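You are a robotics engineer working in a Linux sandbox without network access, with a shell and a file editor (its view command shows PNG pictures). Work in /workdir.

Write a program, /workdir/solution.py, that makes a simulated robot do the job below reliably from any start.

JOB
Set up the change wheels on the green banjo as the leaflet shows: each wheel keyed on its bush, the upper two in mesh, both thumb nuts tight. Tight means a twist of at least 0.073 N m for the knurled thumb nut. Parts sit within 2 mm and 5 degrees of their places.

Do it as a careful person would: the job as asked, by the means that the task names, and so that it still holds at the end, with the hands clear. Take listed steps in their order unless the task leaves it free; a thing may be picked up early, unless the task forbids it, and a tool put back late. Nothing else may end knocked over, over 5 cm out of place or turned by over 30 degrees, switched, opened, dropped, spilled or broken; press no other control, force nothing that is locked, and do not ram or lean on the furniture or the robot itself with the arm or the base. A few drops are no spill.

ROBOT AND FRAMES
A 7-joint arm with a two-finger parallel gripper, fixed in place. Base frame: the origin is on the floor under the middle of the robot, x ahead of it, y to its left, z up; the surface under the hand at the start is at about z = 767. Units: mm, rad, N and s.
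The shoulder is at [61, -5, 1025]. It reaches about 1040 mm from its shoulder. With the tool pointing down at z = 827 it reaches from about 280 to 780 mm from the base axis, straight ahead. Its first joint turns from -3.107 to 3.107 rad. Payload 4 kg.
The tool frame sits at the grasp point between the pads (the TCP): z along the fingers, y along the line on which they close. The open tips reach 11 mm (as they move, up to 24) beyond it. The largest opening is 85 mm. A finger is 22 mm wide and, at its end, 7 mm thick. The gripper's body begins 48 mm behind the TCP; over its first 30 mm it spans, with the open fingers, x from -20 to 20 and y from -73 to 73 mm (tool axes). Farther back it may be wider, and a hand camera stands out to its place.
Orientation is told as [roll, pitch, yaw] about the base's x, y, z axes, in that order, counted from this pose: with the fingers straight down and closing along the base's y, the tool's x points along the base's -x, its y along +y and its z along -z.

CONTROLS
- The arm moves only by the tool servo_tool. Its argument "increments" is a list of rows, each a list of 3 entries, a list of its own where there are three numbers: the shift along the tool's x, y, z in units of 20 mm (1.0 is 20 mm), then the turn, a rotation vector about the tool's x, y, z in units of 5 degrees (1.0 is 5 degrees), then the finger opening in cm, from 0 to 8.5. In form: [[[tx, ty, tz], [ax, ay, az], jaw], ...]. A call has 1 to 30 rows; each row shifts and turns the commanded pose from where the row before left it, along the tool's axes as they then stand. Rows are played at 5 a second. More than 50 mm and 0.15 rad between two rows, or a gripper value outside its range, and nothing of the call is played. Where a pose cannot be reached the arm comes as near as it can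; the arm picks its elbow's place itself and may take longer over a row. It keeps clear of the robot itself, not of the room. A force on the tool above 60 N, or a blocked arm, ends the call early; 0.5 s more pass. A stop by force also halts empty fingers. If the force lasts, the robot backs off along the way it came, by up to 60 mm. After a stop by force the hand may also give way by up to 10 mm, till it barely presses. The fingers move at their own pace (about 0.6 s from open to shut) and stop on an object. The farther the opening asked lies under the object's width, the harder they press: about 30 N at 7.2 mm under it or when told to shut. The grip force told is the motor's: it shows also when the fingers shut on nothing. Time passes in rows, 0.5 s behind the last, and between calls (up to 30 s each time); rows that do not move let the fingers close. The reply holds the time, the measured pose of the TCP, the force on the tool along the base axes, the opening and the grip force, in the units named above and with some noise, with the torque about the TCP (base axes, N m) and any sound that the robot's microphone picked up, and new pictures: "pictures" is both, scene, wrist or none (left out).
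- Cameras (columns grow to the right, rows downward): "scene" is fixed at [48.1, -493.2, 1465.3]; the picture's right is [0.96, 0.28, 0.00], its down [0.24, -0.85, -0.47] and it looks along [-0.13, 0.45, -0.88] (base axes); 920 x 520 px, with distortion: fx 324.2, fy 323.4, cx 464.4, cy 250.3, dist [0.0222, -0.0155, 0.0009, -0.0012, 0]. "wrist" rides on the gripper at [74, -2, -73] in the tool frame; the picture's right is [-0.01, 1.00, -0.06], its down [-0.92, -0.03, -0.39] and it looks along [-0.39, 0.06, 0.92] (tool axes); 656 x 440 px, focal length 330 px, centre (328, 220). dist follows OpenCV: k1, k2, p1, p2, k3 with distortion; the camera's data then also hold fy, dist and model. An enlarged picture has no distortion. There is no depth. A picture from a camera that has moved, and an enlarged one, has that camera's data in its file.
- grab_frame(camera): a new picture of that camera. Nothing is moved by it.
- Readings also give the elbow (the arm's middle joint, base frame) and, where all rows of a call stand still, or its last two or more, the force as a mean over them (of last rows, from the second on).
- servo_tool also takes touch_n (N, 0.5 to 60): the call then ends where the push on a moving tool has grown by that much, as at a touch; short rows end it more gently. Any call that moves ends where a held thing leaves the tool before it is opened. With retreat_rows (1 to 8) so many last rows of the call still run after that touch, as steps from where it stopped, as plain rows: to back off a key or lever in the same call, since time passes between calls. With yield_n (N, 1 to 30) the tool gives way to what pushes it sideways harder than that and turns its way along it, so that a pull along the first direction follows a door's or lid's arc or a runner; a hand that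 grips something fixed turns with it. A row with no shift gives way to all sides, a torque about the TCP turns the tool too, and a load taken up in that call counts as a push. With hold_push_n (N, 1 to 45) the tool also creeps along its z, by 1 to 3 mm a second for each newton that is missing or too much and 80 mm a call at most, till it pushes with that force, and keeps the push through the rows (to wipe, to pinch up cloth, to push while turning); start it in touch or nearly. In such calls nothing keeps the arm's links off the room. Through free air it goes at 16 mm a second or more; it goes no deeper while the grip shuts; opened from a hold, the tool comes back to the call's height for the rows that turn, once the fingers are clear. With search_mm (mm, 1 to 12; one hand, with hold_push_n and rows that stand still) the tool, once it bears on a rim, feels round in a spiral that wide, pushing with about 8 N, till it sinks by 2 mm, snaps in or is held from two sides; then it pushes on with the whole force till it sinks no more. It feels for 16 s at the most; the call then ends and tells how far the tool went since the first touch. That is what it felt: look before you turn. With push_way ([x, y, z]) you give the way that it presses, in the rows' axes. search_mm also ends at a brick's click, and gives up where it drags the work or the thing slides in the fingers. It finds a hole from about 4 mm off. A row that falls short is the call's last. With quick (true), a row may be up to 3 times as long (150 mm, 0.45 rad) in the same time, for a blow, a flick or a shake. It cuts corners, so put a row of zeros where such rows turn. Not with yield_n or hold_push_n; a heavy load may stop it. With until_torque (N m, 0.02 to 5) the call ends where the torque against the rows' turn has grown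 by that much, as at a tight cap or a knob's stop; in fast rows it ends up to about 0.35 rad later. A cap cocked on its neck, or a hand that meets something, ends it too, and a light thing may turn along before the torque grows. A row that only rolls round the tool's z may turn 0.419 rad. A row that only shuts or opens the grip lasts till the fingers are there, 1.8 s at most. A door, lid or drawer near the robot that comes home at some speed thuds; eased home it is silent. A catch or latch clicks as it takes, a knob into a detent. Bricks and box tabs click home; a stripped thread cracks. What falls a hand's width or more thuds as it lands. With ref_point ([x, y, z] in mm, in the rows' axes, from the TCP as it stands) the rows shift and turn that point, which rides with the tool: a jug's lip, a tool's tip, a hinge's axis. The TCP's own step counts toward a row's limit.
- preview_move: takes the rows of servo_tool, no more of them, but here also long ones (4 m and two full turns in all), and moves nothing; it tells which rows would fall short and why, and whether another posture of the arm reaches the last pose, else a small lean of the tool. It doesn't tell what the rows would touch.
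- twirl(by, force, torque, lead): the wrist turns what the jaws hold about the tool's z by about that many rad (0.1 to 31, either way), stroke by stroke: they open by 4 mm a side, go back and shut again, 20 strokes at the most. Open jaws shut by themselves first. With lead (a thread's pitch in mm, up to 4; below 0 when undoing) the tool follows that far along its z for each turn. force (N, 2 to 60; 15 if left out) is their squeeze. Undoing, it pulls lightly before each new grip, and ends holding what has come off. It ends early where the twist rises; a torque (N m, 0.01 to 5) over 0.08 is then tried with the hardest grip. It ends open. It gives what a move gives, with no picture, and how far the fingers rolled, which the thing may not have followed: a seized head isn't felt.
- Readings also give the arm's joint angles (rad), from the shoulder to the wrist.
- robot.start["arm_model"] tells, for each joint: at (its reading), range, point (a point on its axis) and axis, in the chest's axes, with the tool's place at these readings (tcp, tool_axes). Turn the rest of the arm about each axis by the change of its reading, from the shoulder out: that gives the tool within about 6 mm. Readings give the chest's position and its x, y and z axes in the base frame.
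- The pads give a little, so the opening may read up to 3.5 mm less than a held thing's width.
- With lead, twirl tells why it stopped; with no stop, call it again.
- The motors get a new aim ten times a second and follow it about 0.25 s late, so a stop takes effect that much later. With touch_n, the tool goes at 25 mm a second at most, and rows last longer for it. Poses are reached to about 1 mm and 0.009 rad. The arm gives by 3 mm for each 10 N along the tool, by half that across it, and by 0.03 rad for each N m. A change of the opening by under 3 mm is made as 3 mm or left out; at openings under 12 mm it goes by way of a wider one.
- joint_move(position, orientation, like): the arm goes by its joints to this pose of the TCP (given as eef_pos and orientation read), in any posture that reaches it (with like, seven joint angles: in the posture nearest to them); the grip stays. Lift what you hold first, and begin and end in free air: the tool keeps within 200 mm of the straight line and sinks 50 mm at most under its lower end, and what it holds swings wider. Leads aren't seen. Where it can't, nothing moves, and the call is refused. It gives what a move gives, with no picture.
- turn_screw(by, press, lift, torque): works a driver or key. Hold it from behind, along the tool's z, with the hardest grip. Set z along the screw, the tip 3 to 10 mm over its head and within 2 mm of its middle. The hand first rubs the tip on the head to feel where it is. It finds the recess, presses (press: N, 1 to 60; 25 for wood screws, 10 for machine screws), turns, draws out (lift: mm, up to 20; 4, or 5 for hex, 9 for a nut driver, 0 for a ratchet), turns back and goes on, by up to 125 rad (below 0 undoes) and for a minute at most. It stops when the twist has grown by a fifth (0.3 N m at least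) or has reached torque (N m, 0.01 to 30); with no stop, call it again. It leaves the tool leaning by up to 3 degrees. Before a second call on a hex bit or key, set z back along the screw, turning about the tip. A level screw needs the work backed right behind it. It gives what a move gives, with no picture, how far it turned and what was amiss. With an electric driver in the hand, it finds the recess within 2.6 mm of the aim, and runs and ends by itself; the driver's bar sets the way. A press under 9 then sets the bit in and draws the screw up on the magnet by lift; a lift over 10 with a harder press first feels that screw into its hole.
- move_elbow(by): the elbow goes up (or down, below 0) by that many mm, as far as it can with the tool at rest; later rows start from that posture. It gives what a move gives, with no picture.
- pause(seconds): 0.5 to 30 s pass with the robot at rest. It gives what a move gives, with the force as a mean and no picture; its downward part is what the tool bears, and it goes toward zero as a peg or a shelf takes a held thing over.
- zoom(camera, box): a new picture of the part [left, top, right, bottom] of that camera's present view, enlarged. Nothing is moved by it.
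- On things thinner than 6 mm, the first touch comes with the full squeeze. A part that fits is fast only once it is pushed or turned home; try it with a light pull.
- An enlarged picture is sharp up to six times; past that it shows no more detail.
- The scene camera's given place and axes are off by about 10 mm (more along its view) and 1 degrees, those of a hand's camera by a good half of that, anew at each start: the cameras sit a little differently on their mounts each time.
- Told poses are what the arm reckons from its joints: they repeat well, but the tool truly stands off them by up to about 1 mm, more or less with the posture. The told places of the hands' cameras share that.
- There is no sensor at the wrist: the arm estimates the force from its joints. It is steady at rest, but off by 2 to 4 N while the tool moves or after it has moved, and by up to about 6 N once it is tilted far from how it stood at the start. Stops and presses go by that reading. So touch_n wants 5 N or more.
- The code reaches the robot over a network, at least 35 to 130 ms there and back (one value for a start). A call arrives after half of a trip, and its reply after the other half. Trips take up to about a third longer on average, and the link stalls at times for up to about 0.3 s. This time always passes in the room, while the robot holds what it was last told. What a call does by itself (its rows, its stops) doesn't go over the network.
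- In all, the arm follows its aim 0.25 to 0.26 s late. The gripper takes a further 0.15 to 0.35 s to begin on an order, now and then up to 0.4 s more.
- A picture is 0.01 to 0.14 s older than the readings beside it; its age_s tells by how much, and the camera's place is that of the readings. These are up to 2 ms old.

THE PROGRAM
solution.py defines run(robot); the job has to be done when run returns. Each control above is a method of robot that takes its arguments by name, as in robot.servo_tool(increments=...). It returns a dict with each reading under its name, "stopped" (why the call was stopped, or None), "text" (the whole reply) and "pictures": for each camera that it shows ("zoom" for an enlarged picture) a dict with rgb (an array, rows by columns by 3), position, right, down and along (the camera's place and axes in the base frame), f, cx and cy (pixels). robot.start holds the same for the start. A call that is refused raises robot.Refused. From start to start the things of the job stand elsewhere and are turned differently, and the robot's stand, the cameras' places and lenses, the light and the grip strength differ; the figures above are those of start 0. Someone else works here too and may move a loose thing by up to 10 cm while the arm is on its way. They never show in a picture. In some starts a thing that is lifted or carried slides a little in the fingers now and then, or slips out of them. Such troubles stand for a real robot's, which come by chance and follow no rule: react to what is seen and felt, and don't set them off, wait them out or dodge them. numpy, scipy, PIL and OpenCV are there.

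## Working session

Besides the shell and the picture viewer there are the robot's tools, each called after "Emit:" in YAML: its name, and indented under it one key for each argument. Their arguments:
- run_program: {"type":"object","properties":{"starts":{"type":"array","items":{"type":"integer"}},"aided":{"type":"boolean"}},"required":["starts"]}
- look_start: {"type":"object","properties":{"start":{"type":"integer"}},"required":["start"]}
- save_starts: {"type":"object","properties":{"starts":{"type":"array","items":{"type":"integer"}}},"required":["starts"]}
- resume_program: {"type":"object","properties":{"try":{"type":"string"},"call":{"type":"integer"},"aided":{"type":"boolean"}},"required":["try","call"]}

Start 0 reads:
t: 0.0
eef_pos: [521.6, -153.3, 1013.7]
orientation: [0.0, 0.0, 0.0]
ft_force: [0.0, 0.0, 0.0]
ft_torque: [0.0, 0.0, 0.0]
width: 85.1
finger_force: 0.1
joint angles: [0.119, 0.504, 0.721, 1.401, -0.332, 1.358, -2.531]
elbow: [266.0, 17.0, 1390.9]
chest position: [0.1, 0.1, 1024.8]
chest axes: [[1.0, -0.0002, 0.0], [0.0002, 1.0, 0.0], [0.0, 0.0, 1.0]]
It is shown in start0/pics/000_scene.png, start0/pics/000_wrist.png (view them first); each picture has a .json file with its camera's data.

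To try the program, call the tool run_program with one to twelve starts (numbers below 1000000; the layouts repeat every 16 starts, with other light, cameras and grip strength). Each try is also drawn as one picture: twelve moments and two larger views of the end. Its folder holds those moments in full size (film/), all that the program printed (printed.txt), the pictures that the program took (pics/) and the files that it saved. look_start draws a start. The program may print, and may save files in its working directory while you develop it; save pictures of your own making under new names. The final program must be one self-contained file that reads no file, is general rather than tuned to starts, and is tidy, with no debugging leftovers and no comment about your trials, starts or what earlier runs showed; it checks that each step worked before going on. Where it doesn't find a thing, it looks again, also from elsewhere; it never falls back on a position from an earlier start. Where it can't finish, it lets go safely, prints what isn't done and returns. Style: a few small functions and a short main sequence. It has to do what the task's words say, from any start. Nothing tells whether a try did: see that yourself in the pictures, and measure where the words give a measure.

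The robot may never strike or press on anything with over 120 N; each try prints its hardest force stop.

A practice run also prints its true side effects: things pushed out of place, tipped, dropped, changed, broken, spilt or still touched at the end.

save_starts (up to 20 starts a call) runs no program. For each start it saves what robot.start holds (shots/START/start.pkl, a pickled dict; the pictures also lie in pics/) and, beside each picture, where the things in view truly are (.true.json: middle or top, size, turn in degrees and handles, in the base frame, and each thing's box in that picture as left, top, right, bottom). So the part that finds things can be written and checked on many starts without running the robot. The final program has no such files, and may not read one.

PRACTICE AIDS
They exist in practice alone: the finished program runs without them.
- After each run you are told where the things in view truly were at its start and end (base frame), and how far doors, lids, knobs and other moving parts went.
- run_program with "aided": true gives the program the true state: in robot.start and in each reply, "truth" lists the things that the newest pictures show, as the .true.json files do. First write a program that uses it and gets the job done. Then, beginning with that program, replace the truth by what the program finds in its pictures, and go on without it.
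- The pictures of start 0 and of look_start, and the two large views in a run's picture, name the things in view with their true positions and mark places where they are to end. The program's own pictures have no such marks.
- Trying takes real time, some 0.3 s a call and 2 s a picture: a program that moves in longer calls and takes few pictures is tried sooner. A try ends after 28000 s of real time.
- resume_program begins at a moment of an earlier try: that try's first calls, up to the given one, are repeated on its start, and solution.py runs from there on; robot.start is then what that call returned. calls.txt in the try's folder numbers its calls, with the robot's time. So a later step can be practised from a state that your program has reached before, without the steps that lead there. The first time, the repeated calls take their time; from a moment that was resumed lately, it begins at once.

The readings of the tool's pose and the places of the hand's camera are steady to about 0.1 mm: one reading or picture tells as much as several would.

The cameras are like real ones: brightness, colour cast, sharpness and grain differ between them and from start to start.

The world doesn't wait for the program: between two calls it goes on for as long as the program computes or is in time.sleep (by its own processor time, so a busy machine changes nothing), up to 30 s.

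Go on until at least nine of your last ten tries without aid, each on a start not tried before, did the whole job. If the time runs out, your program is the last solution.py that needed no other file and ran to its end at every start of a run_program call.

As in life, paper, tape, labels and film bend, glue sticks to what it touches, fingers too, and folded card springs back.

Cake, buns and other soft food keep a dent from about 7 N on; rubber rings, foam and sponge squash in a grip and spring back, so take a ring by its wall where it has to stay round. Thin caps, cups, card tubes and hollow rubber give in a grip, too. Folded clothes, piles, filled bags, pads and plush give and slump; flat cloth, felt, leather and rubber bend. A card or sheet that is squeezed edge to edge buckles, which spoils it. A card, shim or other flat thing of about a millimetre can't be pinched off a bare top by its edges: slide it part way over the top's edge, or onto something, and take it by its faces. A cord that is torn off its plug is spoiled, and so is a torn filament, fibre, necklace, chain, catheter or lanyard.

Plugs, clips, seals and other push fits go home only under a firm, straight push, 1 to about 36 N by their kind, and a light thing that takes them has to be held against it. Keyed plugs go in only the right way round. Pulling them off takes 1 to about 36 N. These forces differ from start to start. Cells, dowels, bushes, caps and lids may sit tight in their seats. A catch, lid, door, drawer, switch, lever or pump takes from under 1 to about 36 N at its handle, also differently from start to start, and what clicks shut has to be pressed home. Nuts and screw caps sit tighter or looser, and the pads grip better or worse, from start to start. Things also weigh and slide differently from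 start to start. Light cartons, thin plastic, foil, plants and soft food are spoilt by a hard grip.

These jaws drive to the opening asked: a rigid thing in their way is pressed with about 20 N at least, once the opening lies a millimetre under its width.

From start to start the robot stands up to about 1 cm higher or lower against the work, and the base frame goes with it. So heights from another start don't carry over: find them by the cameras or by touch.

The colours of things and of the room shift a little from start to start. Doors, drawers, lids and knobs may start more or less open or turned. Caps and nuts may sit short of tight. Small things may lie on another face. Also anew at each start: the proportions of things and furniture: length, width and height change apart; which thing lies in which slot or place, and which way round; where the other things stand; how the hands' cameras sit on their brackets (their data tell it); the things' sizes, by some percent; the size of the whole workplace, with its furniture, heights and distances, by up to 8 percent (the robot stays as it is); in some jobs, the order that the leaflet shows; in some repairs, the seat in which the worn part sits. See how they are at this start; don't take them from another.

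```bash
cd /workdir; ls -laR . | head -50; cat start0/pics/*.json
```

```text
.:
total 16
drwxr-xr-x  4 agent agent 4096 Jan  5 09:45 .
drwxr-xr-x 22 root  root  4096 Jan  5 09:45 ..
drwxr-xr-x  2 agent agent 4096 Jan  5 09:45 pics
drwxr-xr-x  3 agent agent 4096 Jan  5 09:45 start0

./pics:
total 8
drwxr-xr-x 2 agent agent 4096 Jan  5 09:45 .
drwxr-xr-x 4 agent agent 4096 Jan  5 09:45 ..

./start0:
total 12
drwxr-xr-x 3 agent agent 4096 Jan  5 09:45 .
drwxr-xr-x 4 agent agent 4096 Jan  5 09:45 ..
drwxr-xr-x 2 agent agent 4096 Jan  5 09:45 pics

./start0/pics:
total 1124
drwxr-xr-x 2 agent agent   4096 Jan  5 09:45 .
drwxr-xr-x 3 agent agent   4096 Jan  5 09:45 ..
-rw-r--r-- 1 agent agent    273 Jan  1  1970 000_scene.json
-rw-r--r-- 1 agent agent 735974 Jan  1  1970 000_scene.png
-rw-r--r-- 1 agent agent    195 Jan  1  1970 000_wrist.json
-rw-r--r-- 1 agent agent 395404 Jan  1  1970 000_wrist.png
{"position": [48.1, -493.2, 1465.3], "right": [0.9613, 0.2756, 0.0], "down": [0.2429, -0.8473, -0.4723], "along": [-0.1302, 0.454, -0.8814], "f": 324.2, "cx": 464.4, "cy": 250.3, "fy": 323.4, "dist": [0.0222, -0.0155, 0.0009, -0.0012, 0], "model": "radial", "age_s": 0.081}{"position": [446.9, -155.7, 1087.1], "right": [0.0081, 0.998, 0.063], "down": [0.9217, -0.0319, 0.3866], "along": [0.3878, 0.0549, -0.9201], "f": 330.1, "cx": 328.0, "cy": 220.0, "age_s": 0.046}
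```

View /workdir/start0/pics/000_scene.png

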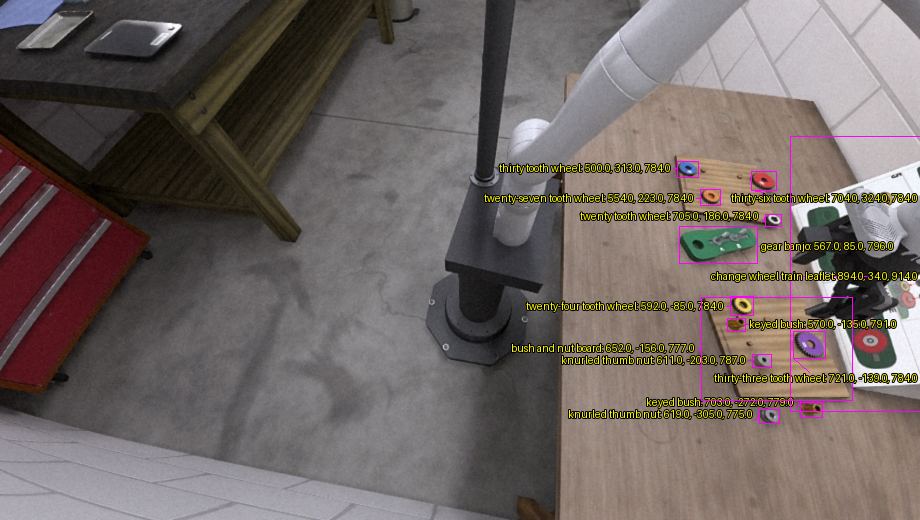

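View /workdir/start0/pics/000_wrist.png

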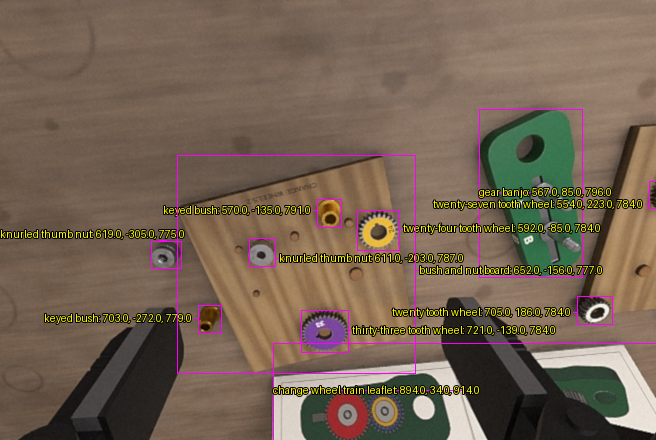

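Emit:
save_starts:
  starts: [0,1,2,3,4,5,6,7,8,9,10,11,12,13,14,15]

```text
shots/0: start.pkl, pics/000_scene.true.json, pics/000_wrist.true.json
shots/1: start.pkl, pics/000_scene.true.json, pics/000_wrist.true.json
shots/2: start.pkl, pics/000_scene.true.json, pics/000_wrist.true.json
shots/3: start.pkl, pics/000_scene.true.json, pics/000_wrist.true.json
shots/4: start.pkl, pics/000_scene.true.json, pics/000_wrist.true.json
shots/5: start.pkl, pics/000_scene.true.json, pics/000_wrist.true.json
shots/6: start.pkl, pics/000_scene.true.json, pics/000_wrist.true.json
shots/7: start.pkl, pics/000_scene.true.json, pics/000_wrist.true.json
shots/8: start.pkl, pics/000_scene.true.json, pics/000_wrist.true.json
shots/9: start.pkl, pics/000_scene.true.json, pics/000_wrist.true.json
shots/10: start.pkl, pics/000_scene.true.json, pics/000_wrist.true.json
shots/11: start.pkl, pics/000_scene.true.json, pics/000_wrist.true.json
shots/12: start.pkl, pics/000_scene.true.json, pics/000_wrist.true.json
shots/13: start.pkl, pics/000_scene.true.json, pics/000_wrist.true.json
shots/14: start.pkl, pics/000_scene.true.json, pics/000_wrist.true.json
shots/15: start.pkl, pics/000_scene.true.json, pics/000_wrist.true.json
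```

```bash
cd /workdir; nproc; free -g; python3 -c "import cv2, scipy, numpy; print(cv2.__version__, scipy.__version__, numpy.__version__)"; python3 --version; pip list 2>/dev/null
```

```text
2
               total        used        free      shared  buff/cache   available
Mem:               3           0           3           0           0           3
Swap:              0           0           0
4.12.0 1.16.1 2.3.5
Python 3.13.15
```

```bash
cd /workdir; ls shots/0 shots/0/pics; cat shots/0/pics/000_scene.true.json; echo; cat shots/0/pics/000_wrist.true.json; echo; python3 -c "
import pickle
s=pickle.load(open('shots/0/start.pkl','rb'))
for k,v in s.items():
    if k!='pictures': print(k,v)
for k,v in s['pictures'].items():
    print(k,{a:(b if a!='rgb' else b.shape) for a,b in v.items()})
"
```

```text
shots/0:
pics
start.pkl

shots/0/pics:
000_scene.json
000_scene.png
000_scene.true.json
000_wrist.json
000_wrist.png
000_wrist.true.json
{"time_s": 0.0, "things": [{"name": "gear banjo", "centre": [567.0, 85.0, 796.0], "size": [182.0, 79.0, 58.0], "yaw": 26.0, "tilt": 0, "foot_top_z": [767.0, 825.0], "box": [679, 226, 757, 263]}, {"name": "keyed bush", "centre": [703.0, -272.0, 779.0], "size": [23.0, 23.0, 24.0], "yaw": -142.0, "tilt": 0, "foot_top_z": [767.0, 791.0], "box": [800, 402, 822, 417]}, {"name": "keyed bush", "centre": [570.0, -135.0, 791.0], "size": [23.0, 23.0, 24.0], "yaw": -37.0, "tilt": 0, "foot_top_z": [779.0, 804.0], "box": [727, 318, 745, 331]}, {"name": "thirty tooth wheel", "centre": [500.0, 313.0, 784.0], "size": [50.0, 49.0, 10.0], "yaw": 10.0, "tilt": 0, "foot_top_z": [779.0, 790.0], "box": [677, 161, 698, 177]}, {"name": "twenty-four tooth wheel", "centre": [592.0, -85.0, 784.0], "size": [40.0, 40.0, 10.0], "yaw": -163.0, "tilt": 0, "foot_top_z":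 [779.0, 790.0], "box": [730, 296, 753, 315]}, {"name": "twenty tooth wheel", "centre": [705.0, 186.0, 784.0], "size": [34.0, 34.0, 10.0], "yaw": 58.0, "tilt": 0, "foot_top_z": [779.0, 790.0], "box": [765, 214, 781, 226]}, {"name": "thirty-six tooth wheel", "centre": [704.0, 324.0, 784.0], "size": [59.0, 59.0, 10.0], "yaw": -30.0, "tilt": 0, "foot_top_z": [779.0, 790.0], "box": [751, 171, 776, 190]}, {"name": "knurled thumb nut", "centre": [611.0, -203.0, 787.0], "size": [24.0, 24.0, 16.0], "yaw": 1.0, "tilt": 0, "foot_top_z": [779.0, 796.0], "box": [752, 354, 771, 367]}, {"name": "knurled thumb nut", "centre": [619.0, -305.0, 775.0], "size": [24.0, 24.0, 16.0], "yaw": -48.0, "tilt": 180, "foot_top_z": [767.0, 783.0], "box": [759, 409, 779, 423]}, {"name": "bush and nut board", "centre": [652.0, -156.0, 777.0], "size": [207.0, 228.0, 20.0], "yaw": -76.0, "tilt": 0, "foot_top_z": [767.0, 786.0], "box": [701, 297, 852, 400]}, {"name": "thirty-three tooth wheel", "centre": [721.0, -139.0, 784.0], "size": [54.0, 54.0, 10.0], "yaw": -70.0, "tilt": 0, "foot_top_z": [779.0, 790.0], "box": [793, 331, 825, 358]}, {"name": "change wheel train leaflet", "centre": [894.0, 34.0, 914.0], "size": [466.0, 210.0, 294.0], "yaw": -87.0, "tilt": 0, "foot_top_z": [767.0, 1061.0], "box": [790, 136, 962, 411]}, {"name": "twenty-seven tooth wheel", "centre": [554.0, 223.0, 784.0], "size": [45.0, 45.0, 10.0], "yaw": -72.0, "tilt": 0, "foot_top_z": [779.0, 790.0], "box": [700, 189, 720, 205]}]}
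{"time_s": 0.0, "things": [{"name": "gear banjo", "centre": [567.0, 85.0, 796.0], "size": [182.0, 79.0, 58.0], "yaw": 26.0, "tilt": 0, "foot_top_z": [767.0, 825.0], "box": [479, 109, 582, 277]}, {"name": "keyed bush", "centre": [703.0, -272.0, 779.0], "size": [23.0, 23.0, 24.0], "yaw": -142.0, "tilt": 0, "foot_top_z": [767.0, 791.0], "box": [198, 305, 221, 333]}, {"name": "keyed bush", "centre": [570.0, -135.0, 791.0], "size": [23.0, 23.0, 24.0], "yaw": -37.0, "tilt": 0, "foot_top_z": [779.0, 804.0], "box": [317, 199, 341, 227]}, {"name": "thirty tooth wheel", "centre": [500.0, 313.0, 784.0], "size": [50.0, 49.0, 10.0], "yaw": 10.0, "tilt": 0, "foot_top_z": [779.0, 790.0]}, {"name": "twenty-four tooth wheel", "centre": [592.0, -85.0, 784.0], "size": [40.0, 40.0, 10.0], "yaw": -163.0, "tilt": 0, "foot_top_z": [779.0, 790.0], "box": [357, 210, 399, 250]}, {"name": "twenty tooth wheel", "centre": [705.0, 186.0, 784.0], "size": [34.0, 34.0, 10.0], "yaw": 58.0, "tilt": 0, "foot_top_z": [779.0, 790.0], "box": [577, 296, 612, 324]}, {"name": "thirty-six tooth wheel", "centre": [704.0, 324.0, 784.0], "size": [59.0, 59.0, 10.0], "yaw": -30.0, "tilt": 0, "foot_top_z": [779.0, 790.0]}, {"name": "knurled thumb nut", "centre": [611.0, -203.0, 787.0], "size": [24.0, 24.0, 16.0], "yaw": 1.0, "tilt": 0, "foot_top_z": [779.0, 796.0], "box": [249, 238, 275, 266]}, {"name": "knurled thumb nut", "centre": [619.0, -305.0, 775.0], "size": [24.0, 24.0, 16.0], "yaw": -48.0, "tilt": 180, "foot_top_z": [767.0, 783.0], "box": [151, 241, 181, 268]}, {"name": "bush and nut board", "centre": [652.0, -156.0, 777.0], "size": [207.0, 228.0, 20.0], "yaw": -76.0, "tilt": 0, "foot_top_z": [767.0, 786.0], "box": [177, 155, 415, 373]}, {"name": "thirty-three tooth wheel", "centre": [721.0, -139.0, 784.0], "size":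 [54.0, 54.0, 10.0], "yaw": -70.0, "tilt": 0, "foot_top_z": [779.0, 790.0], "box": [301, 310, 348, 352]}, {"name": "change wheel train leaflet", "centre": [894.0, 34.0, 914.0], "size": [466.0, 210.0, 294.0], "yaw": -87.0, "tilt": 0, "foot_top_z": [767.0, 1061.0], "box": [273, 343, 656, 440]}, {"name": "twenty-seven tooth wheel", "centre": [554.0, 223.0, 784.0], "size": [45.0, 45.0, 10.0], "yaw": -72.0, "tilt": 0, "foot_top_z": [779.0, 790.0], "box": [649, 181, 656, 208]}]}
stopped None
text t: 0.0
eef_pos: [521.6, -153.3, 1013.7]
orientation: [0.0, 0.0, 0.0]
ft_force: [0.0, 0.0, 0.0]
ft_torque: [0.0, 0.0, 0.0]
width: 85.1
finger_force: 0.1
joint angles: [0.119, 0.504, 0.721, 1.401, -0.332, 1.358, -2.531]
elbow: [266.0, 17.0, 1390.9]
chest position: [0.1, 0.1, 1024.8]
chest axes: [[1.0, -0.0002, 0.0], [0.0002, 1.0, 0.0], [0.0, 0.0, 1.0]]
t 0.0
eef_pos [521.6, -153.3, 1013.7]
orientation [0.0, 0.0, 0.0]
ft_force [0.0, 0.0, 0.0]
ft_torque [0.0, 0.0, 0.0]
width 85.1
finger_force 0.1
joint angles [0.119, 0.504, 0.721, 1.401, -0.332, 1.358, -2.531]
elbow [266.0, 17.0, 1390.9]
chest position [0.1, 0.1, 1024.8]
chest axes [[1.0, -0.0002, 0.0], [0.0002, 1.0, 0.0], [0.0, 0.0, 1.0]]
arm_model {'at': [0.11833, 0.5037, 0.721, 1.40202, -0.33196, 1.35822, -2.5316], 'range': [[-3.05433, 3.05433], [-2.19911, 2.19911], [-3.05433, 3.05433], [0.03491, 2.53073], [-3.05433, 3.05433], [-2.04204, 2.04204], [-3.05433, 3.05433]], 'point': [[60.0, 0.0, -128.4], [60.6, -5.3, 0.0], [162.2, 0.3, 184.3], [266.1, 17.5, 366.5], [436.2, -94.0, 320.7], [521.2, -153.2, 298.4], [521.4, -153.1, 130.9]], 'axis': [[0.0, 0.0, 1.0], [-0.1181, 0.993, 0.0], [-0.4792, -0.057, -0.8758], [0.4854, 0.8142, -0.3186], [-0.8014, 0.56, 0.2102], [0.5728, 0.8197, 0.0], [-0.0007, 0.0005, 1.0]], 'slides': [False, False, False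, False, False, False, False], 'tcp': [521.5, -153.2, -11.1], 'tool_axes': [[-1.0, -0.0001, -0.0007], [-0.0001, 1.0, -0.0005], [0.0007, -0.0005, -1.0]]}
scene {'position': array([  48.1, -493.2, 1465.3]), 'right': array([0.9613, 0.2756, 0.    ]), 'down': array([ 0.2429, -0.8473, -0.4723]), 'along': array([-0.1302,  0.454 , -0.8814]), 'f': 324.2, 'cx': 464.4, 'cy': 250.3, 'fy': 323.4, 'dist': array([ 0.0222, -0.0155,  0.0009, -0.0012,  0.    ]), 'model': 'radial', 'age_s': 0.081, 'rgb': (520, 920, 3)}
wrist {'position': array([ 446.9, -155.7, 1087.1]), 'right': array([0.0081, 0.998 , 0.063 ]), 'down': array([ 0.9217, -0.0319,  0.3866]), 'along': array([ 0.3878,  0.0549, -0.9201]), 'f': 330.1, 'cx': 328.0, 'cy': 220.0, 'age_s': 0.046, 'rgb': (440, 656, 3)}
```

```bash
cd /workdir; mkdir -p my; python3 -c "
from PIL import Image
for name,rng in (('a',range(0,6)),('b',range(6,12)),('c',range(12,16))):
    W=Image.new('RGB',(656*2,440*3))
    for k,i in enumerate(rng):
        W.paste(Image.open(f'shots/{i}/pics/000_wrist.png'),((k%2)*656,(k//2)*440))
    W.save(f'my/w_{name}.png')
"
```

```text
(no output)
```

View /workdir/my/w_a.png

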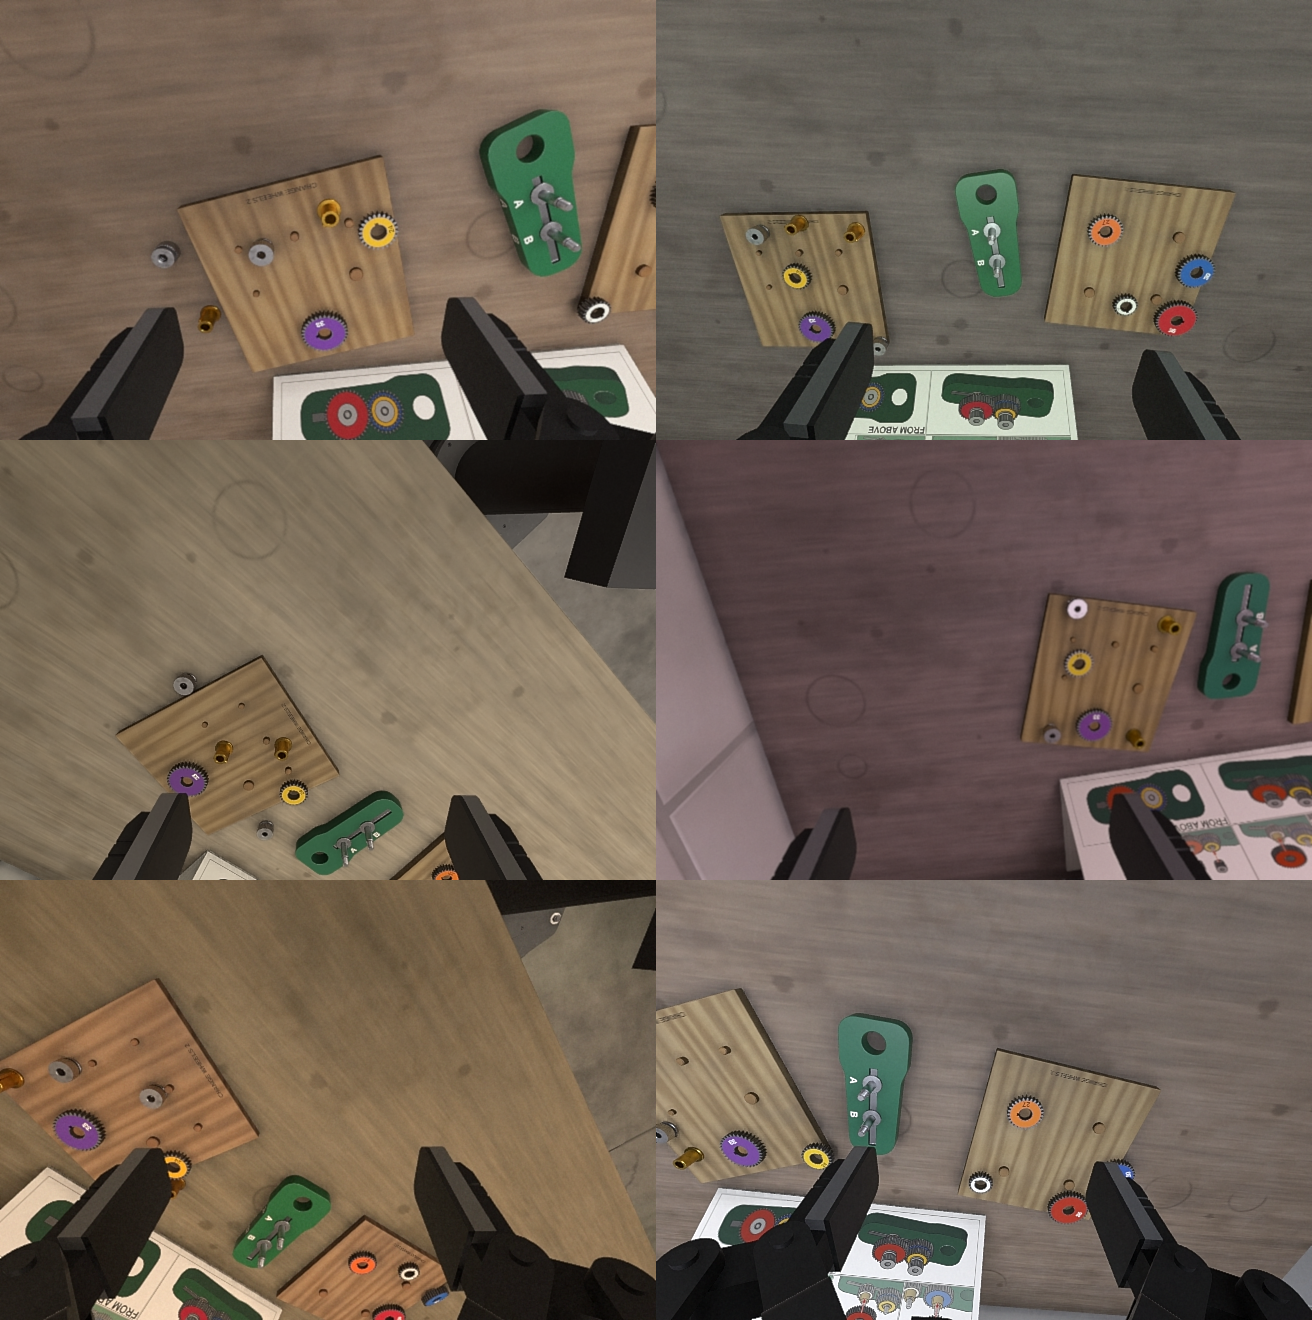

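View /workdir/my/w_b.png

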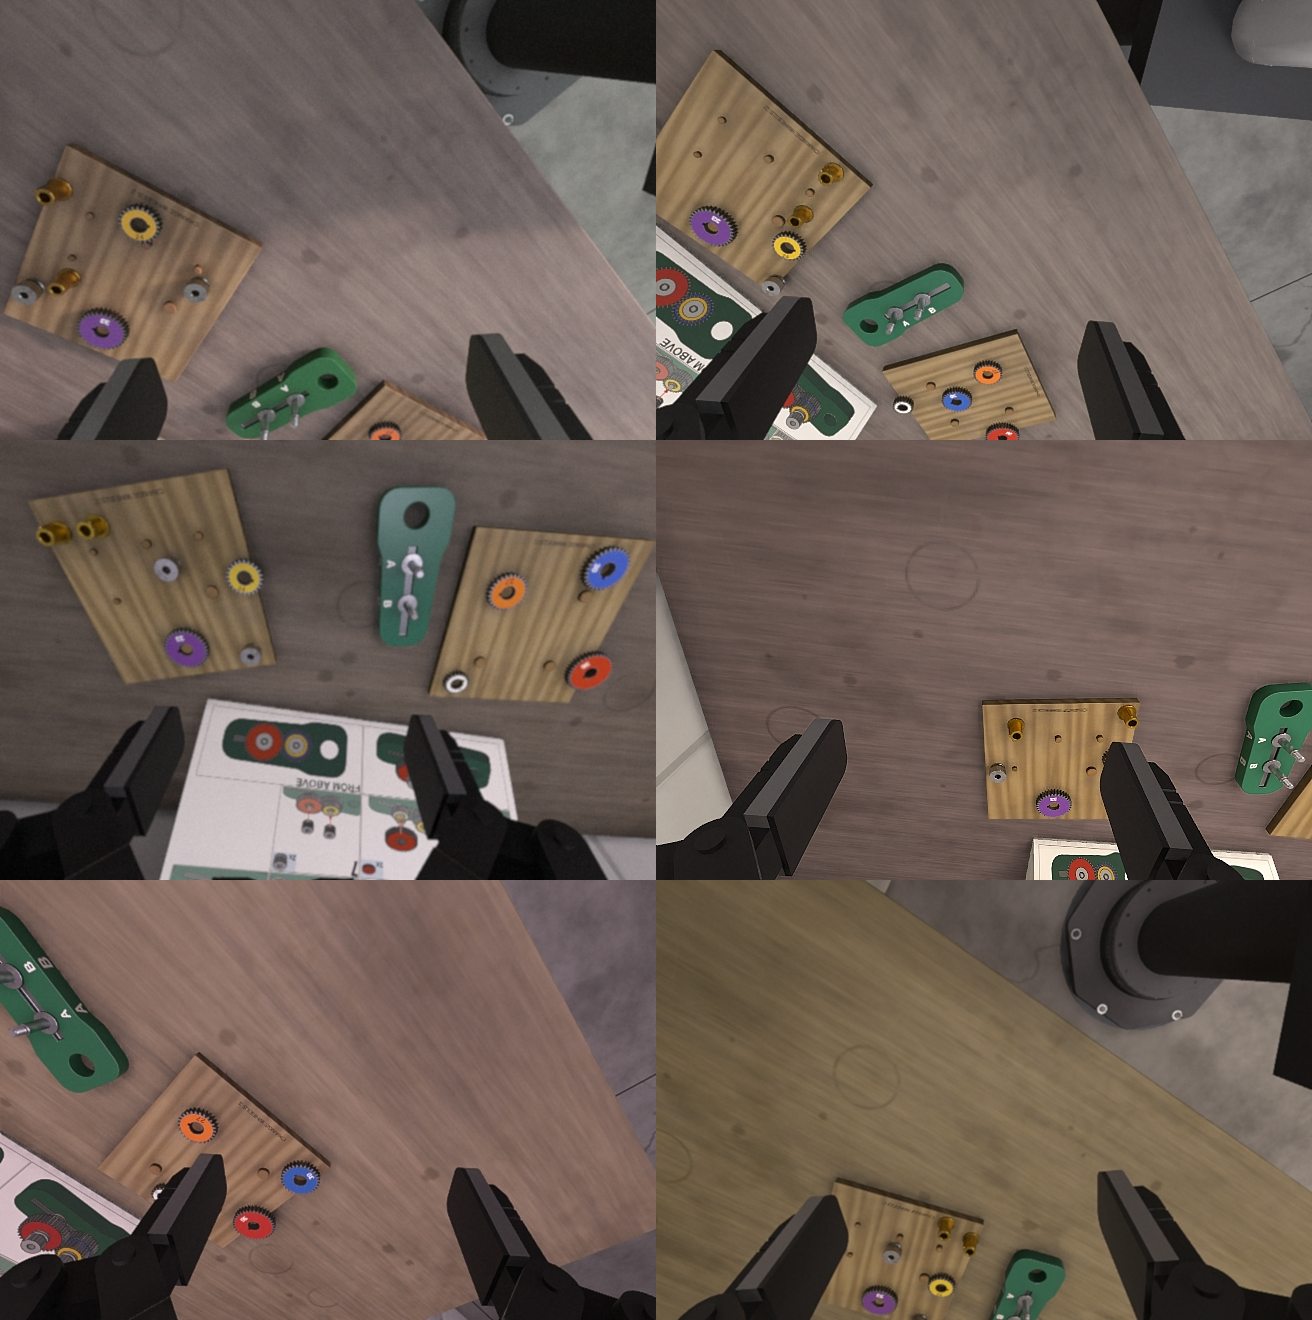

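```bash
cd /workdir; python3 -c "
import json,pickle
for i in range(16):
    s=pickle.load(open(f'shots/{i}/start.pkl','rb'))
    print('---',i,s['eef_pos'],s['orientation'],s['pictures']['scene']['position'])
    T={}
    for c in ('scene','wrist'):
        for t in json.load(open(f'shots/{i}/pics/000_{c}.true.json'))['things']:
            T[(t['name'],tuple(t['centre']))]=t
    if i<5:
      for k in sorted(T):
        t=T[k]; print('  ',t['name'][:16],[int(x) for x in t['centre']],[int(x) for x in t['size']],int(t['yaw']),t['tilt'],t['foot_top_z'][0])
"
```

```text
--- 0 [521.6, -153.3, 1013.7] [0.0, 0.0, 0.0] [  48.1 -493.2 1465.3]
   bush and nut boa [652, -156, 777] [207, 228, 20] -76 0 767.0
   change wheel tra [894, 34, 914] [466, 210, 294] -87 0 767.0
   gear banjo [567, 85, 796] [182, 79, 58] 26 0 767.0
   keyed bush [570, -135, 791] [23, 23, 24] -37 0 779.0
   keyed bush [703, -272, 779] [23, 23, 24] -142 0 767.0
   knurled thumb nu [611, -203, 787] [24, 24, 16] 1 0 779.0
   knurled thumb nu [619, -305, 775] [24, 24, 16] -48 180 767.0
   thirty tooth whe [500, 313, 784] [50, 49, 10] 10 0 779.0
   thirty-six tooth [704, 324, 784] [59, 59, 10] -30 0 779.0
   thirty-three too [721, -139, 784] [54, 54, 10] -70 0 779.0
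   twenty tooth whe [705, 186, 784] [34, 34, 10] 58 0 779.0
   twenty-four toot [592, -85, 784] [40, 40, 10] -163 0 779.0
   twenty-seven too [554, 223, 784] [45, 45, 10] -72 0 779.0
--- 1 [436.7, 144.7, 1036.7] [-0.003, -0.005, 0.0] [ 399.   493.4 1388.8]
   change wheel boa [562, 326, 699] [193, 212, 17] -91 0 690.0
   gear banjo [543, 146, 717] [170, 73, 54] 14 0 690.0
   keyed bush [547, -104, 713] [21, 21, 23] -93 0 702.0
   keyed bush [550, -31, 713] [21, 21, 23] 57 0 702.0
   knurled thumb nu [565, -156, 710] [22, 22, 15] 95 0 702.0
   knurled thumb nu [728, -4, 710] [22, 22, 15] -179 0 702.0
   thirty tooth whe [562, 405, 707] [46, 46, 10] 167 0 702.0
   thirty-six tooth [636, 401, 707] [55, 55, 10] 83 0 702.0
   twenty tooth whe [622, 329, 707] [32, 32, 10] 24 0 702.0
   twenty-four toot [625, -115, 707] [38, 38, 10] -122 0 702.0
   twenty-seven too [517, 281, 707] [42, 42, 10] -77 0 702.0
--- 2 [202.4, -412.8, 1000.5] [0.0, 0.0, -0.002] [  60.5  491.6 1403.6]
   bush and nut boa [395, -516, 707] [191, 210, 18] -149 0 698.0
   gear banjo [526, -356, 725] [168, 73, 53] 134 0 698.0
   keyed bush [375, -451, 721] [21, 21, 22] -74 0 710.0
   keyed bush [382, -524, 721] [21, 21, 22] 45 0 710.0
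   knurled thumb nu [295, -563, 706] [22, 22, 15] -66 0 698.0
   knurled thumb nu [523, -477, 706] [22, 22, 15] -69 0 698.0
   thirty tooth whe [639, -99, 714] [46, 46, 10] 136 0 710.0
   thirty-six tooth [704, -95, 712] [54, 54, 10] 54 22 697.0
   thirty-three too [428, -572, 714] [50, 50, 10] -143 0 710.0
   twenty tooth whe [702, -226, 714] [31, 31, 10] 137 0 710.0
   twenty-four toot [448, -437, 714] [37, 37, 10] -151 0 710.0
--- 3 [491.6, -231.9, 1047.2] [-0.002, 0.0, -0.002] [ 231.8  644.6 1242.1]
   bush and nut boa [596, -58, 707] [188, 206, 18] -98 0 698.0
   gear banjo [543, 107, 724] [165, 71, 53] -176 0 698.0
   keyed bush [521, 11, 720] [21, 21, 22] 33 0 709.0
   keyed bush [681, -8, 720] [21, 21, 22] -40 0 709.0
   knurled thumb nu [496, -106, 717] [22, 22, 15] 120 0 709.0
   knurled thumb nu [667, -126, 717] [22, 22, 15] 101 0 709.0
   thirty tooth whe [501, 381, 714] [45, 45, 9] 40 0 709.0
   thirty-six tooth [627, 383, 714] [53, 53, 9] -180 0 709.0
   thirty-three too [659, -68, 714] [49, 49, 9] -92 0 709.0
   twenty tooth whe [588, 370, 714] [31, 31, 9] -170 0 709.0
   twenty-four toot [567, -96, 714] [37, 37, 9] -84 0 709.0
--- 4 [213.7, -439.8, 923.4] [0.0, 0.0, 0.0] [  58.6 -651.4 1378.9]
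   bush and nut boa [305, -629, 688] [186, 205, 18] -155 0 679.0
   gear banjo [487, -483, 705] [164, 71, 52] -37 0 679.0
   keyed bush [273, -736, 701] [21, 21, 22] 143 0 691.0
   keyed bush [419, -605, 690] [21, 21, 22] -92 0 679.0
   knurled thumb nu [261, -675, 698] [22, 22, 15] 175 0 691.0
   knurled thumb nu [289, -597, 698] [22, 22, 15] -175 0 691.0
   thirty tooth whe [639, -245, 691] [45, 44, 9] 108 22 676.0
   thirty-six tooth [682, -315, 695] [53, 53, 9] -175 0 691.0
   thirty-three too [332, -686, 695] [49, 49, 9] -149 0 691.0
   twenty tooth whe [573, -297, 695] [31, 31, 9] 136 0 691.0
   twenty-four toot [379, -594, 695] [36, 36, 9] -126 0 691.0
   twenty-seven too [553, -366, 695] [40, 40, 9] -114 0 691.0
--- 5 [458.7, 34.7, 1044.1] [0.0, 0.0, 0.0] [ 232.6 -649.9 1475.3]
--- 6 [93.8, -450.2, 958.6] [0.002, 0.002, 0.004] [ 398.6 -499.7 1381.9]
--- 7 [196.6, -320.9, 1132.6] [0.0, 0.0, 0.0] [  62.9  492.2 1339.4]
--- 8 [507.3, -194.5, 999.1] [0.0, -0.002, -0.002] [ 222.  -491.2 1255.2]
--- 9 [335.8, -313.8, 1004.3] [0.002, -0.004, 0.0] [ 229.   639.8 1249.9]
--- 10 [478.1, -95.3, 1018.6] [-0.002, 0.0, 0.002] [  53.  -640.3 1313.6]
--- 11 [79.4, -452.8, 984.7] [0.0, 0.0, 0.0] [ 230.2  639.6 1257.1]
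--- 12 [509.9, -20.3, 992.5] [0.0, -0.002, -0.002] [  60.9 -496.  1201.4]
--- 13 [492.6, -311.4, 897.1] [-0.002, 0.0, 0.0] [  54.8 -646.6 1347.9]
--- 14 [140.9, -493.5, 945.1] [0.0, 0.0, 0.0] [ 227.7  489.1 1199.8]
--- 15 [540.1, 55.7, 943.9] [-0.003, 0.0, -0.002] [  60.  650. 1388.]
```

```bash
cd /workdir; cat > truth.py <<'E'
import json,pickle,numpy as np
def things(i):
    T={}
    for c in ('scene','wrist'):
        for t in json.load(open(f'shots/{i}/pics/000_{c}.true.json'))['things']:
            T[(t['name'],tuple(t['centre']))]=t
    return [T[k] for k in sorted(T)]
def start(i): return pickle.load(open(f'shots/{i}/start.pkl','rb'))
E
python3 -c "
from truth import *
for i in range(16):
    T=things(i); s=start(i)
    w=s['pictures']['wrist']
    b=[t for t in T if 'banjo' in t['name']]
    l=[t for t in T if 'leaflet' in t['name']]
    f=lambda t:([int(x) for x in t['centre']],int(t['size'][0]),int(t['yaw']))
    print(i,[f(x) for x in b],[f(x) for x in l],[(t['name'][:12],t['tilt']) for t in T if t['tilt']],len(T), np.round(w['position']-s['eef_pos']),np.round(w['along'],2),w['f'])
"
```

```text
0 [([567, 85, 796], 182, 26)] [([894, 34, 914], 466, -87)] [('knurled thum', 180)] 13 [-75.  -2.  73.] [ 0.39  0.05 -0.92] 330.1
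1 [([543, 146, 717], 170, 14)] [] [] 11 [-82.  -4.  77.] [ 0.37 -0.01 -0.93] 356.7
2 [([526, -356, 725], 168, 134)] [] [('thirty-six t', 22)] 11 [-84.  -4.  77.] [ 0.38  0.04 -0.92] 349.3
3 [([543, 107, 724], 165, -176)] [] [] 11 [-83.   2.  74.] [ 0.36  0.04 -0.93] 356.6
4 [([487, -483, 705], 164, -37)] [] [('thirty tooth', 22)] 12 [-74.   4.  73.] [ 0.43  0.04 -0.9 ] 323.2
5 [([550, -100, 801], 186, -6)] [] [] 12 [-78.   2.  79.] [ 0.44  0.01 -0.9 ] 303.3
6 [([397, -508, 712], 169, -59)] [] [] 11 [-84.  -1.  79.] [ 0.42  0.   -0.91] 381.0
7 [([461, -407, 818], 185, 127)] [] [('knurled thum', 90)] 9 [-85.   6.  77.] [ 0.44  0.02 -0.9 ] 355.8
8 [([524, -88, 742], 168, 4)] [([829, -124, 850], 420, -98)] [] 14 [-81.   6.  78.] [ 0.51  0.04 -0.86] 348.2
9 [([540, 70, 731], 172, 10)] [] [('thirty tooth', 21)] 10 [-79.   0.  78.] [ 0.47  0.01 -0.88] 353.9
10 [([472, -398, 802], 183, -157)] [] [] 11 [-80.   4.  75.] [ 0.46 -0.02 -0.89] 318.3
11 [([451, -446, 735], 169, -25)] [] [] 10 [-75.   6.  75.] [ 0.36 -0.06 -0.93] 344.0
12 [([444, -271, 686], 169, -12)] [] [] 11 [-85.   4.  80.] [ 0.39  0.05 -0.92] 303.7
13 [([328, -445, 677], 163, -5)] [([523, -627, 776], 375, -129)] [] 13 [-80.  -6.  79.] [ 0.49 -0.05 -0.87] 343.9
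14 [([475, -329, 681], 163, -95)] [] [] 11 [-77.  -5.  78.] [ 0.38 -0.06 -0.92] 330.8
15 [([537, 112, 714], 166, 178)] [([834, 54, 805], 400, -88)] [] 14 [-76.   4.  74.] [ 0.44 -0.05 -0.9 ] 364.1
```

```bash
cd /workdir; cat > lib0.py <<'E'
import numpy as np, cv2, pickle
from scipy.spatial.transform import Rotation as Rot
R0=np.diag([-1.,1.,-1.])
def rot_of(o): return Rot.from_euler('xyz',o).as_matrix()@R0
def ori_of(R): return Rot.from_matrix(R@R0).as_euler('xyz')
def down(yaw,pitch=0,roll=0): return rot_of([roll,pitch,yaw])
class Arm:
    def __init__(s,robot):
        s.r=robot; s.take(robot.start); s.jaw=8.5; s.n=0
        s.cp,s.cR=s.p.copy(),s.R.copy()
    def take(s,o):
        s.o=o; s.p=np.array(o['eef_pos'],float); s.R=rot_of(o['orientation']); return o
    def move(s,p,R=None,jaw=None,step=45,ang=0.14,tail=0,**kw):
        R=s.cR if R is None else R
        if jaw is not None: s.jaw=jaw
        p=np.array(p,float)
        rv=Rot.from_matrix(s.cR.T@R).as_rotvec()
        n=max(1,int(np.ceil(max(np.linalg.norm(p-s.cp)/step,np.linalg.norm(rv)/ang))))
        rows=[];Rc=s.cR
        for i in range(n):
            rows.append([(Rc.T@(p-s.cp)/n/20).tolist(),(np.degrees(rv/n)/5).tolist(),s.jaw])
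            Rc=Rc@Rot.from_rotvec(rv/n).as_matrix()
        rows+=[[[0,0,0],[0,0,0],s.jaw]]*tail
        for i in range(0,len(rows),30):
            o=s.take(s.r.servo_tool(increments=rows[i:i+30],**kw))
            if o['stopped']: break
        if o['stopped'] or kw: s.cp,s.cR=s.p.copy(),s.R.copy()
        else: s.cp,s.cR=p,R
        return o
    def save(s,name,o):
        pickle.dump(o,open(name+'.pkl','wb'))
E
cat lib0.py > solution.py; cat >> solution.py <<'E'
def run(robot):
    a=Arm(robot)
    o=a.move([620,20,1180],down(0.05,-0.85)); print(o['text'])
    o=robot.grab_frame(camera='wrist'); print(o['text']); print(o.keys())
    for box in ([100,0,556,300],[130,0,330,140],[326,0,526,140],[130,120,330,260],[326,120,526,260]):
        o=robot.zoom(camera='wrist',box=box); print(o['text'],{k:(v if k!='rgb' else v.shape) for k,v in o['pictures']['zoom'].items()})
    o=a.move([620,100,900],down(0.0)); print(o['text'])
    o=robot.grab_frame(camera='wrist')
    o=robot.zoom(camera='wrist',box=[228,80,428,240])
    o=a.move([600,-135,860],down(0.0)); print(o['text'])
    o=robot.grab_frame(camera='wrist')
    o=robot.zoom(camera='wrist',box=[250,110,490,270])
    o=a.move([640,-250,860],down(0.0)); print(o['text'])
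    o=robot.grab_frame(camera='wrist')
    o=robot.zoom(camera='wrist',box=[150,110,470,270])
E
```

```text
(no output)
```

Emit:
run_program:
  starts: [0]
  aided: true

```text
start 0: the program ran to its end; ended at 10 s after 16 calls; force stops 0; side effects: none; picture: runs/002_start0/film.png
truly, at the start (base frame, mm): gear banjo middle [567.0, 85.0, 796.0], turned 26.0 degrees; keyed bush middle [703.0, -272.0, 779.0], turned -142.0 degrees; keyed bush middle [570.0, -135.0, 791.0], turned -37.0 degrees; thirty tooth wheel middle [500.0, 313.0, 784.0], turned 10.0 degrees; twenty-four tooth wheel middle [592.0, -85.0, 784.0], turned -163.0 degrees; twenty tooth wheel middle [705.0, 186.0, 784.0], turned 58.0 degrees; thirty-six tooth wheel middle [704.0, 324.0, 784.0], turned -30.0 degrees; knurled thumb nut middle [611.0, -203.0, 787.0], turned 1.0 degrees; knurled thumb nut middle [619.0, -305.0, 775.0], turned -48.0 degrees; bush and nut board middle [652.0, -156.0, 777.0], turned -76.0 degrees; thirty-three tooth wheel middle [721.0, -139.0, 784.0], turned -70.0 degrees; change wheel train leaflet middle [894.0, 34.0, 914.0], turned -87.0 degrees; twenty-seven tooth wheel middle [554.0, 223.0, 784.0], turned -72.0 degrees
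truly, at the end (base frame, mm): gear banjo middle [567.0, 85.0, 796.0], turned 26.0 degrees; keyed bush middle [703.0, -272.0, 779.0], turned -142.0 degrees; keyed bush middle [570.0, -135.0, 791.0], turned -37.0 degrees; thirty tooth wheel middle [500.0, 313.0, 784.0], turned 10.0 degrees; twenty-four tooth wheel middle [592.0, -85.0, 784.0], turned -163.0 degrees; twenty tooth wheel middle [705.0, 186.0, 784.0], turned 58.0 degrees; thirty-six tooth wheel middle [704.0, 324.0, 784.0], turned -30.0 degrees; knurled thumb nut middle [611.0, -203.0, 787.0], turned 1.0 degrees; knurled thumb nut middle [619.0, -305.0, 775.0], turned -48.0 degrees; bush and nut board middle [652.0, -156.0, 777.0], turned -76.0 degrees; thirty-three tooth wheel middle [721.0, -139.0, 784.0], turned -70.0 degrees; change wheel train leaflet middle [894.0, 34.0, 914.0], turned -87.0 degrees
 316.5, 'age_s': 0.032, 'rgb': (440, 656, 3)}
3.14 times; it has an f, cx and cy of its own {'position': array([ 515.7,   13.8, 1172.7]), 'right': array([-0.0912,  0.9947,  0.0473]), 'down': array([ 0.3182, -0.0159,  0.9479]), 'along': array([ 0.9437,  0.1015, -0.3151]), 'f': 1037.5, 'cx': 636.0, 'cy': 691.4, 'age_s': 0.032, 'rgb': (440, 656, 3)}
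3.14 times; it has an f, cx and cy of its own {'position': array([ 515.7,   13.6, 1172.6]), 'right': array([-0.091 ,  0.9947,  0.0474]), 'down': array([ 0.3183, -0.016 ,  0.9478]), 'along': array([ 0.9437,  0.1013, -0.3152]), 'f': 1037.5, 'cx': 20.0, 'cy': 691.4, 'age_s': 0.042, 'rgb': (440, 656, 3)}
3.14 times; it has an f, cx and cy of its own {'position': array([ 515.6,   13.4, 1172.6]), 'right': array([-0.0908,  0.9947,  0.0474]), 'down': array([ 0.3183, -0.0162,  0.9478]), 'along': array([ 0.9437,  0.1012, -0.3153]), 'f': 1037.5, 'cx': 636.0, 'cy': 314.3, 'age_s': 0.032, 'rgb': (440, 656, 3)}
3.14 times; it has an f, cx and cy of its own {'position': array([ 515.6,   13.3, 1172.6]), 'right': array([-0.0907,  0.9947,  0.0475]), 'down': array([ 0.3184, -0.0163,  0.9478]), 'along': array([ 0.9436,  0.1011, -0.3154]), 'f': 1037.5, 'cx': 20.0, 'cy': 314.3, 'age_s': 0.029, 'rgb': (440, 656, 3)}
t: 4.6
eef_pos: [619.9, 100.2, 900.1]
orientation: [-0.002, 0.0, 0.002]
ft_force: [-0.5, 0.7, -0.5]
ft_torque: [-0.21, -0.28, -0.12]
width: 85.1
finger_force: 0.0
joint angles: [0.501, 0.789, 0.637, 1.274, -0.463, 1.223, -2.991]
elbow: [327.0, 139.0, 1319.2]
joints allow a turn about the tool's z of: [0.349, -6.283]
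chest position: [0.1, 0.1, 1024.8]
chest axes: [[1.0, 0.0, 0.0], [0.0, 1.0, 0.0], [0.0, 0.0, 1.0]]
t: 7.3
eef_pos: [601.0, -134.5, 860.3]
orientation: [0.0, 0.0, 0.002]
ft_force: [-1.1, 0.6, 1.0]
ft_torque: [0.03, -0.22, -0.19]
width: 85.1
finger_force: 0.0
joint angles: [0.084, 0.808, 0.616, 1.377, -0.487, 1.108, -2.536]
elbow: [365.9, 18.9, 1313.1]
joints allow a turn about the tool's z of: [0.873, -6.283]
chest position: [0.1, 0.1, 1024.8]
chest axes: [[1.0, 0.0, 0.0], [0.0, 1.0, 0.0], [0.0, 0.0, 1.0]]
t: 9.4
eef_pos: [640.1, -250.6, 861.3]
orientation: [0.0, 0.0, 0.002]
ft_force: [0.5, 1.5, -0.5]
ft_torque: [-0.12, -0.25, -0.12]
width: 85.1
finger_force: 0.2
joint angles: [-0.166, 0.969, 0.602, 1.009, -0.508, 1.293, -2.452]
elbow: [403.1, -64.1, 1260.1]
joints allow a turn about the tool's z of: [0.698, -6.109]
chest position: [0.1, 0.1, 1024.8]
chest axes: [[1.0, 0.0, 0.0], [0.0, 1.0, 0.0], [0.0, 0.0, 1.0]]
```

```bash
cd /workdir; ls runs/002_start0 runs/002_start0/*/; cat runs/002_start0/calls.txt; head -c 1500 runs/002_start0/printed.txt; cat > mont.py <<'E'
import sys
from PIL import Image
def mont(files,out,cols=2,rot=False,scale=1):
    ims=[Image.open(f).convert('RGB') for f in files]
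    if rot: ims=[i.rotate(180) for i in ims]
    if scale!=1: ims=[i.resize((int(i.width*scale),int(i.height*scale)),Image.LANCZOS) for i in ims]
    w=max(i.width for i in ims);h=max(i.height for i in ims)
    W=Image.new('RGB',(w*cols,h*((len(ims)+cols-1)//cols)))
    for k,i in enumerate(ims): W.paste(i,((k%cols)*w,(k//cols)*h))
    W.save(out)
if __name__=='__main__':
    out,cols,scale,rot=sys.argv[1:5]
    mont(sys.argv[5:],out,int(cols),rot=='1',float(scale))
E
```

```text
runs/002_start0:
calls.txt
film
film.png
pics
printed.txt
solution.py

runs/002_start0/film/:
00_0s.png
01_0s.png
02_0s.png
03_7s.png
04_7s.png
05_7s.png
06_7s.png
07_7s.png
08_7s.png
09_10s.png
10_10s.png
11_10s.png

runs/002_start0/pics/:
000_scene.json
000_scene.png
000_wrist.json
000_wrist.png
002_wrist.json
002_wrist.png
003_zoom.json
003_zoom.png
004_zoom.json
004_zoom.png
005_zoom.json
005_zoom.png
006_zoom.json
006_zoom.png
007_zoom.json
007_zoom.png
009_wrist.json
009_wrist.png
010_zoom.json
010_zoom.png
013_wrist.json
013_wrist.png
014_zoom.json
014_zoom.png
016_wrist.json
016_wrist.png
017_zoom.json
017_zoom.png
1 2.0 s servo_tool
2 2.0 s grab_frame
3 2.1 s zoom
4 2.2 s zoom
5 2.4 s zoom
6 2.5 s zoom
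7 2.6 s zoom
8 4.6 s servo_tool
9 4.7 s grab_frame
10 4.8 s zoom
11 7.3 s servo_tool
12 7.4 s grab_frame
13 7.5 s zoom
14 9.4 s servo_tool
15 9.5 s grab_frame
16 9.6 s zoom
t: 2.0
eef_pos: [620.4, 20.8, 1180.5]
orientation: [-0.005, -0.85, 0.05]
ft_force: [-1.8, 2.3, 0.4]
ft_torque: [-0.37, -0.29, -0.15]
width: 85.1
finger_force: 0.0
joint angles: [0.627, 0.037, 0.63, 1.733, -0.099, 0.532, -3.037]
elbow: [80.0, 5.9, 1445.0]
joints allow a turn about the tool's z of: [0.0, -6.109]
chest position: [0.1, 0.1, 1024.8]
chest axes: [[1.0, 0.0, 0.0], [0.0, 1.0, 0.0], [0.0, 0.0, 1.0]]
taken
dict_keys(['stopped', 'text', 'taken', 'truth', 'pictures'])
1.44 times; it has an f, cx and cy of its own {'position': array([ 515.8,   13.9, 1172.8]), 'right': array([-0.0912,  0.9947,  0.0472]), 'down': array([ 0.3182, -0.0158,  0.9479]), 'along': array([ 0.9437,  0.1014, -0.3152]), 'f': 474.9, 'cx': 328.0, 'cy': 316.5, 'age_s': 0.032, 'rgb': (440, 656, 3)}
3.14 times; it has an f, cx and cy of its own {'position': array([ 515.7,   13.8, 1172.7]), 'right': array([-0.0912,  0.9947,  0.0473]), 'down': array([ 0.3182, -0.0159,  0.9479]), 'along': array([ 0.9437,  0.1015, -0.3151]), 'f': 1037.5, 'cx': 636.0, 'cy': 691.4, 'age_s': 0.032, 'rgb': (440, 656, 3)}
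3.14 times; it has an f, cx and cy of its own {'position': array([ 515.7,   13.6, 1172.6]), 'right': array([-0.091 ,  0.9947,  0.0474]), 'down': array([ 0.3183, -0.016 ,  0.9478]), 'along': array([ 0.9437,  0.1013, -0.3152]), 'f': 1037.5, 'cx': 20.0, 'cy': 691.4, 'age_s': 0.042, 'rgb': (440, 656, 3)}
3.14 times; it has an f, cx and cy of its own {'position': array([ 515.6,   13.4, 1172.6]), 'right': array([-0.0908
```

```bash
cd /workdir; P=runs/002_start0/pics; python3 mont.py my/a.png 2 1 1 $P/002_wrist.png $P/003_zoom.png $P/009_wrist.png $P/010_zoom.png $P/014_zoom.png $P/017_zoom.png
```

```text
(no output)
```

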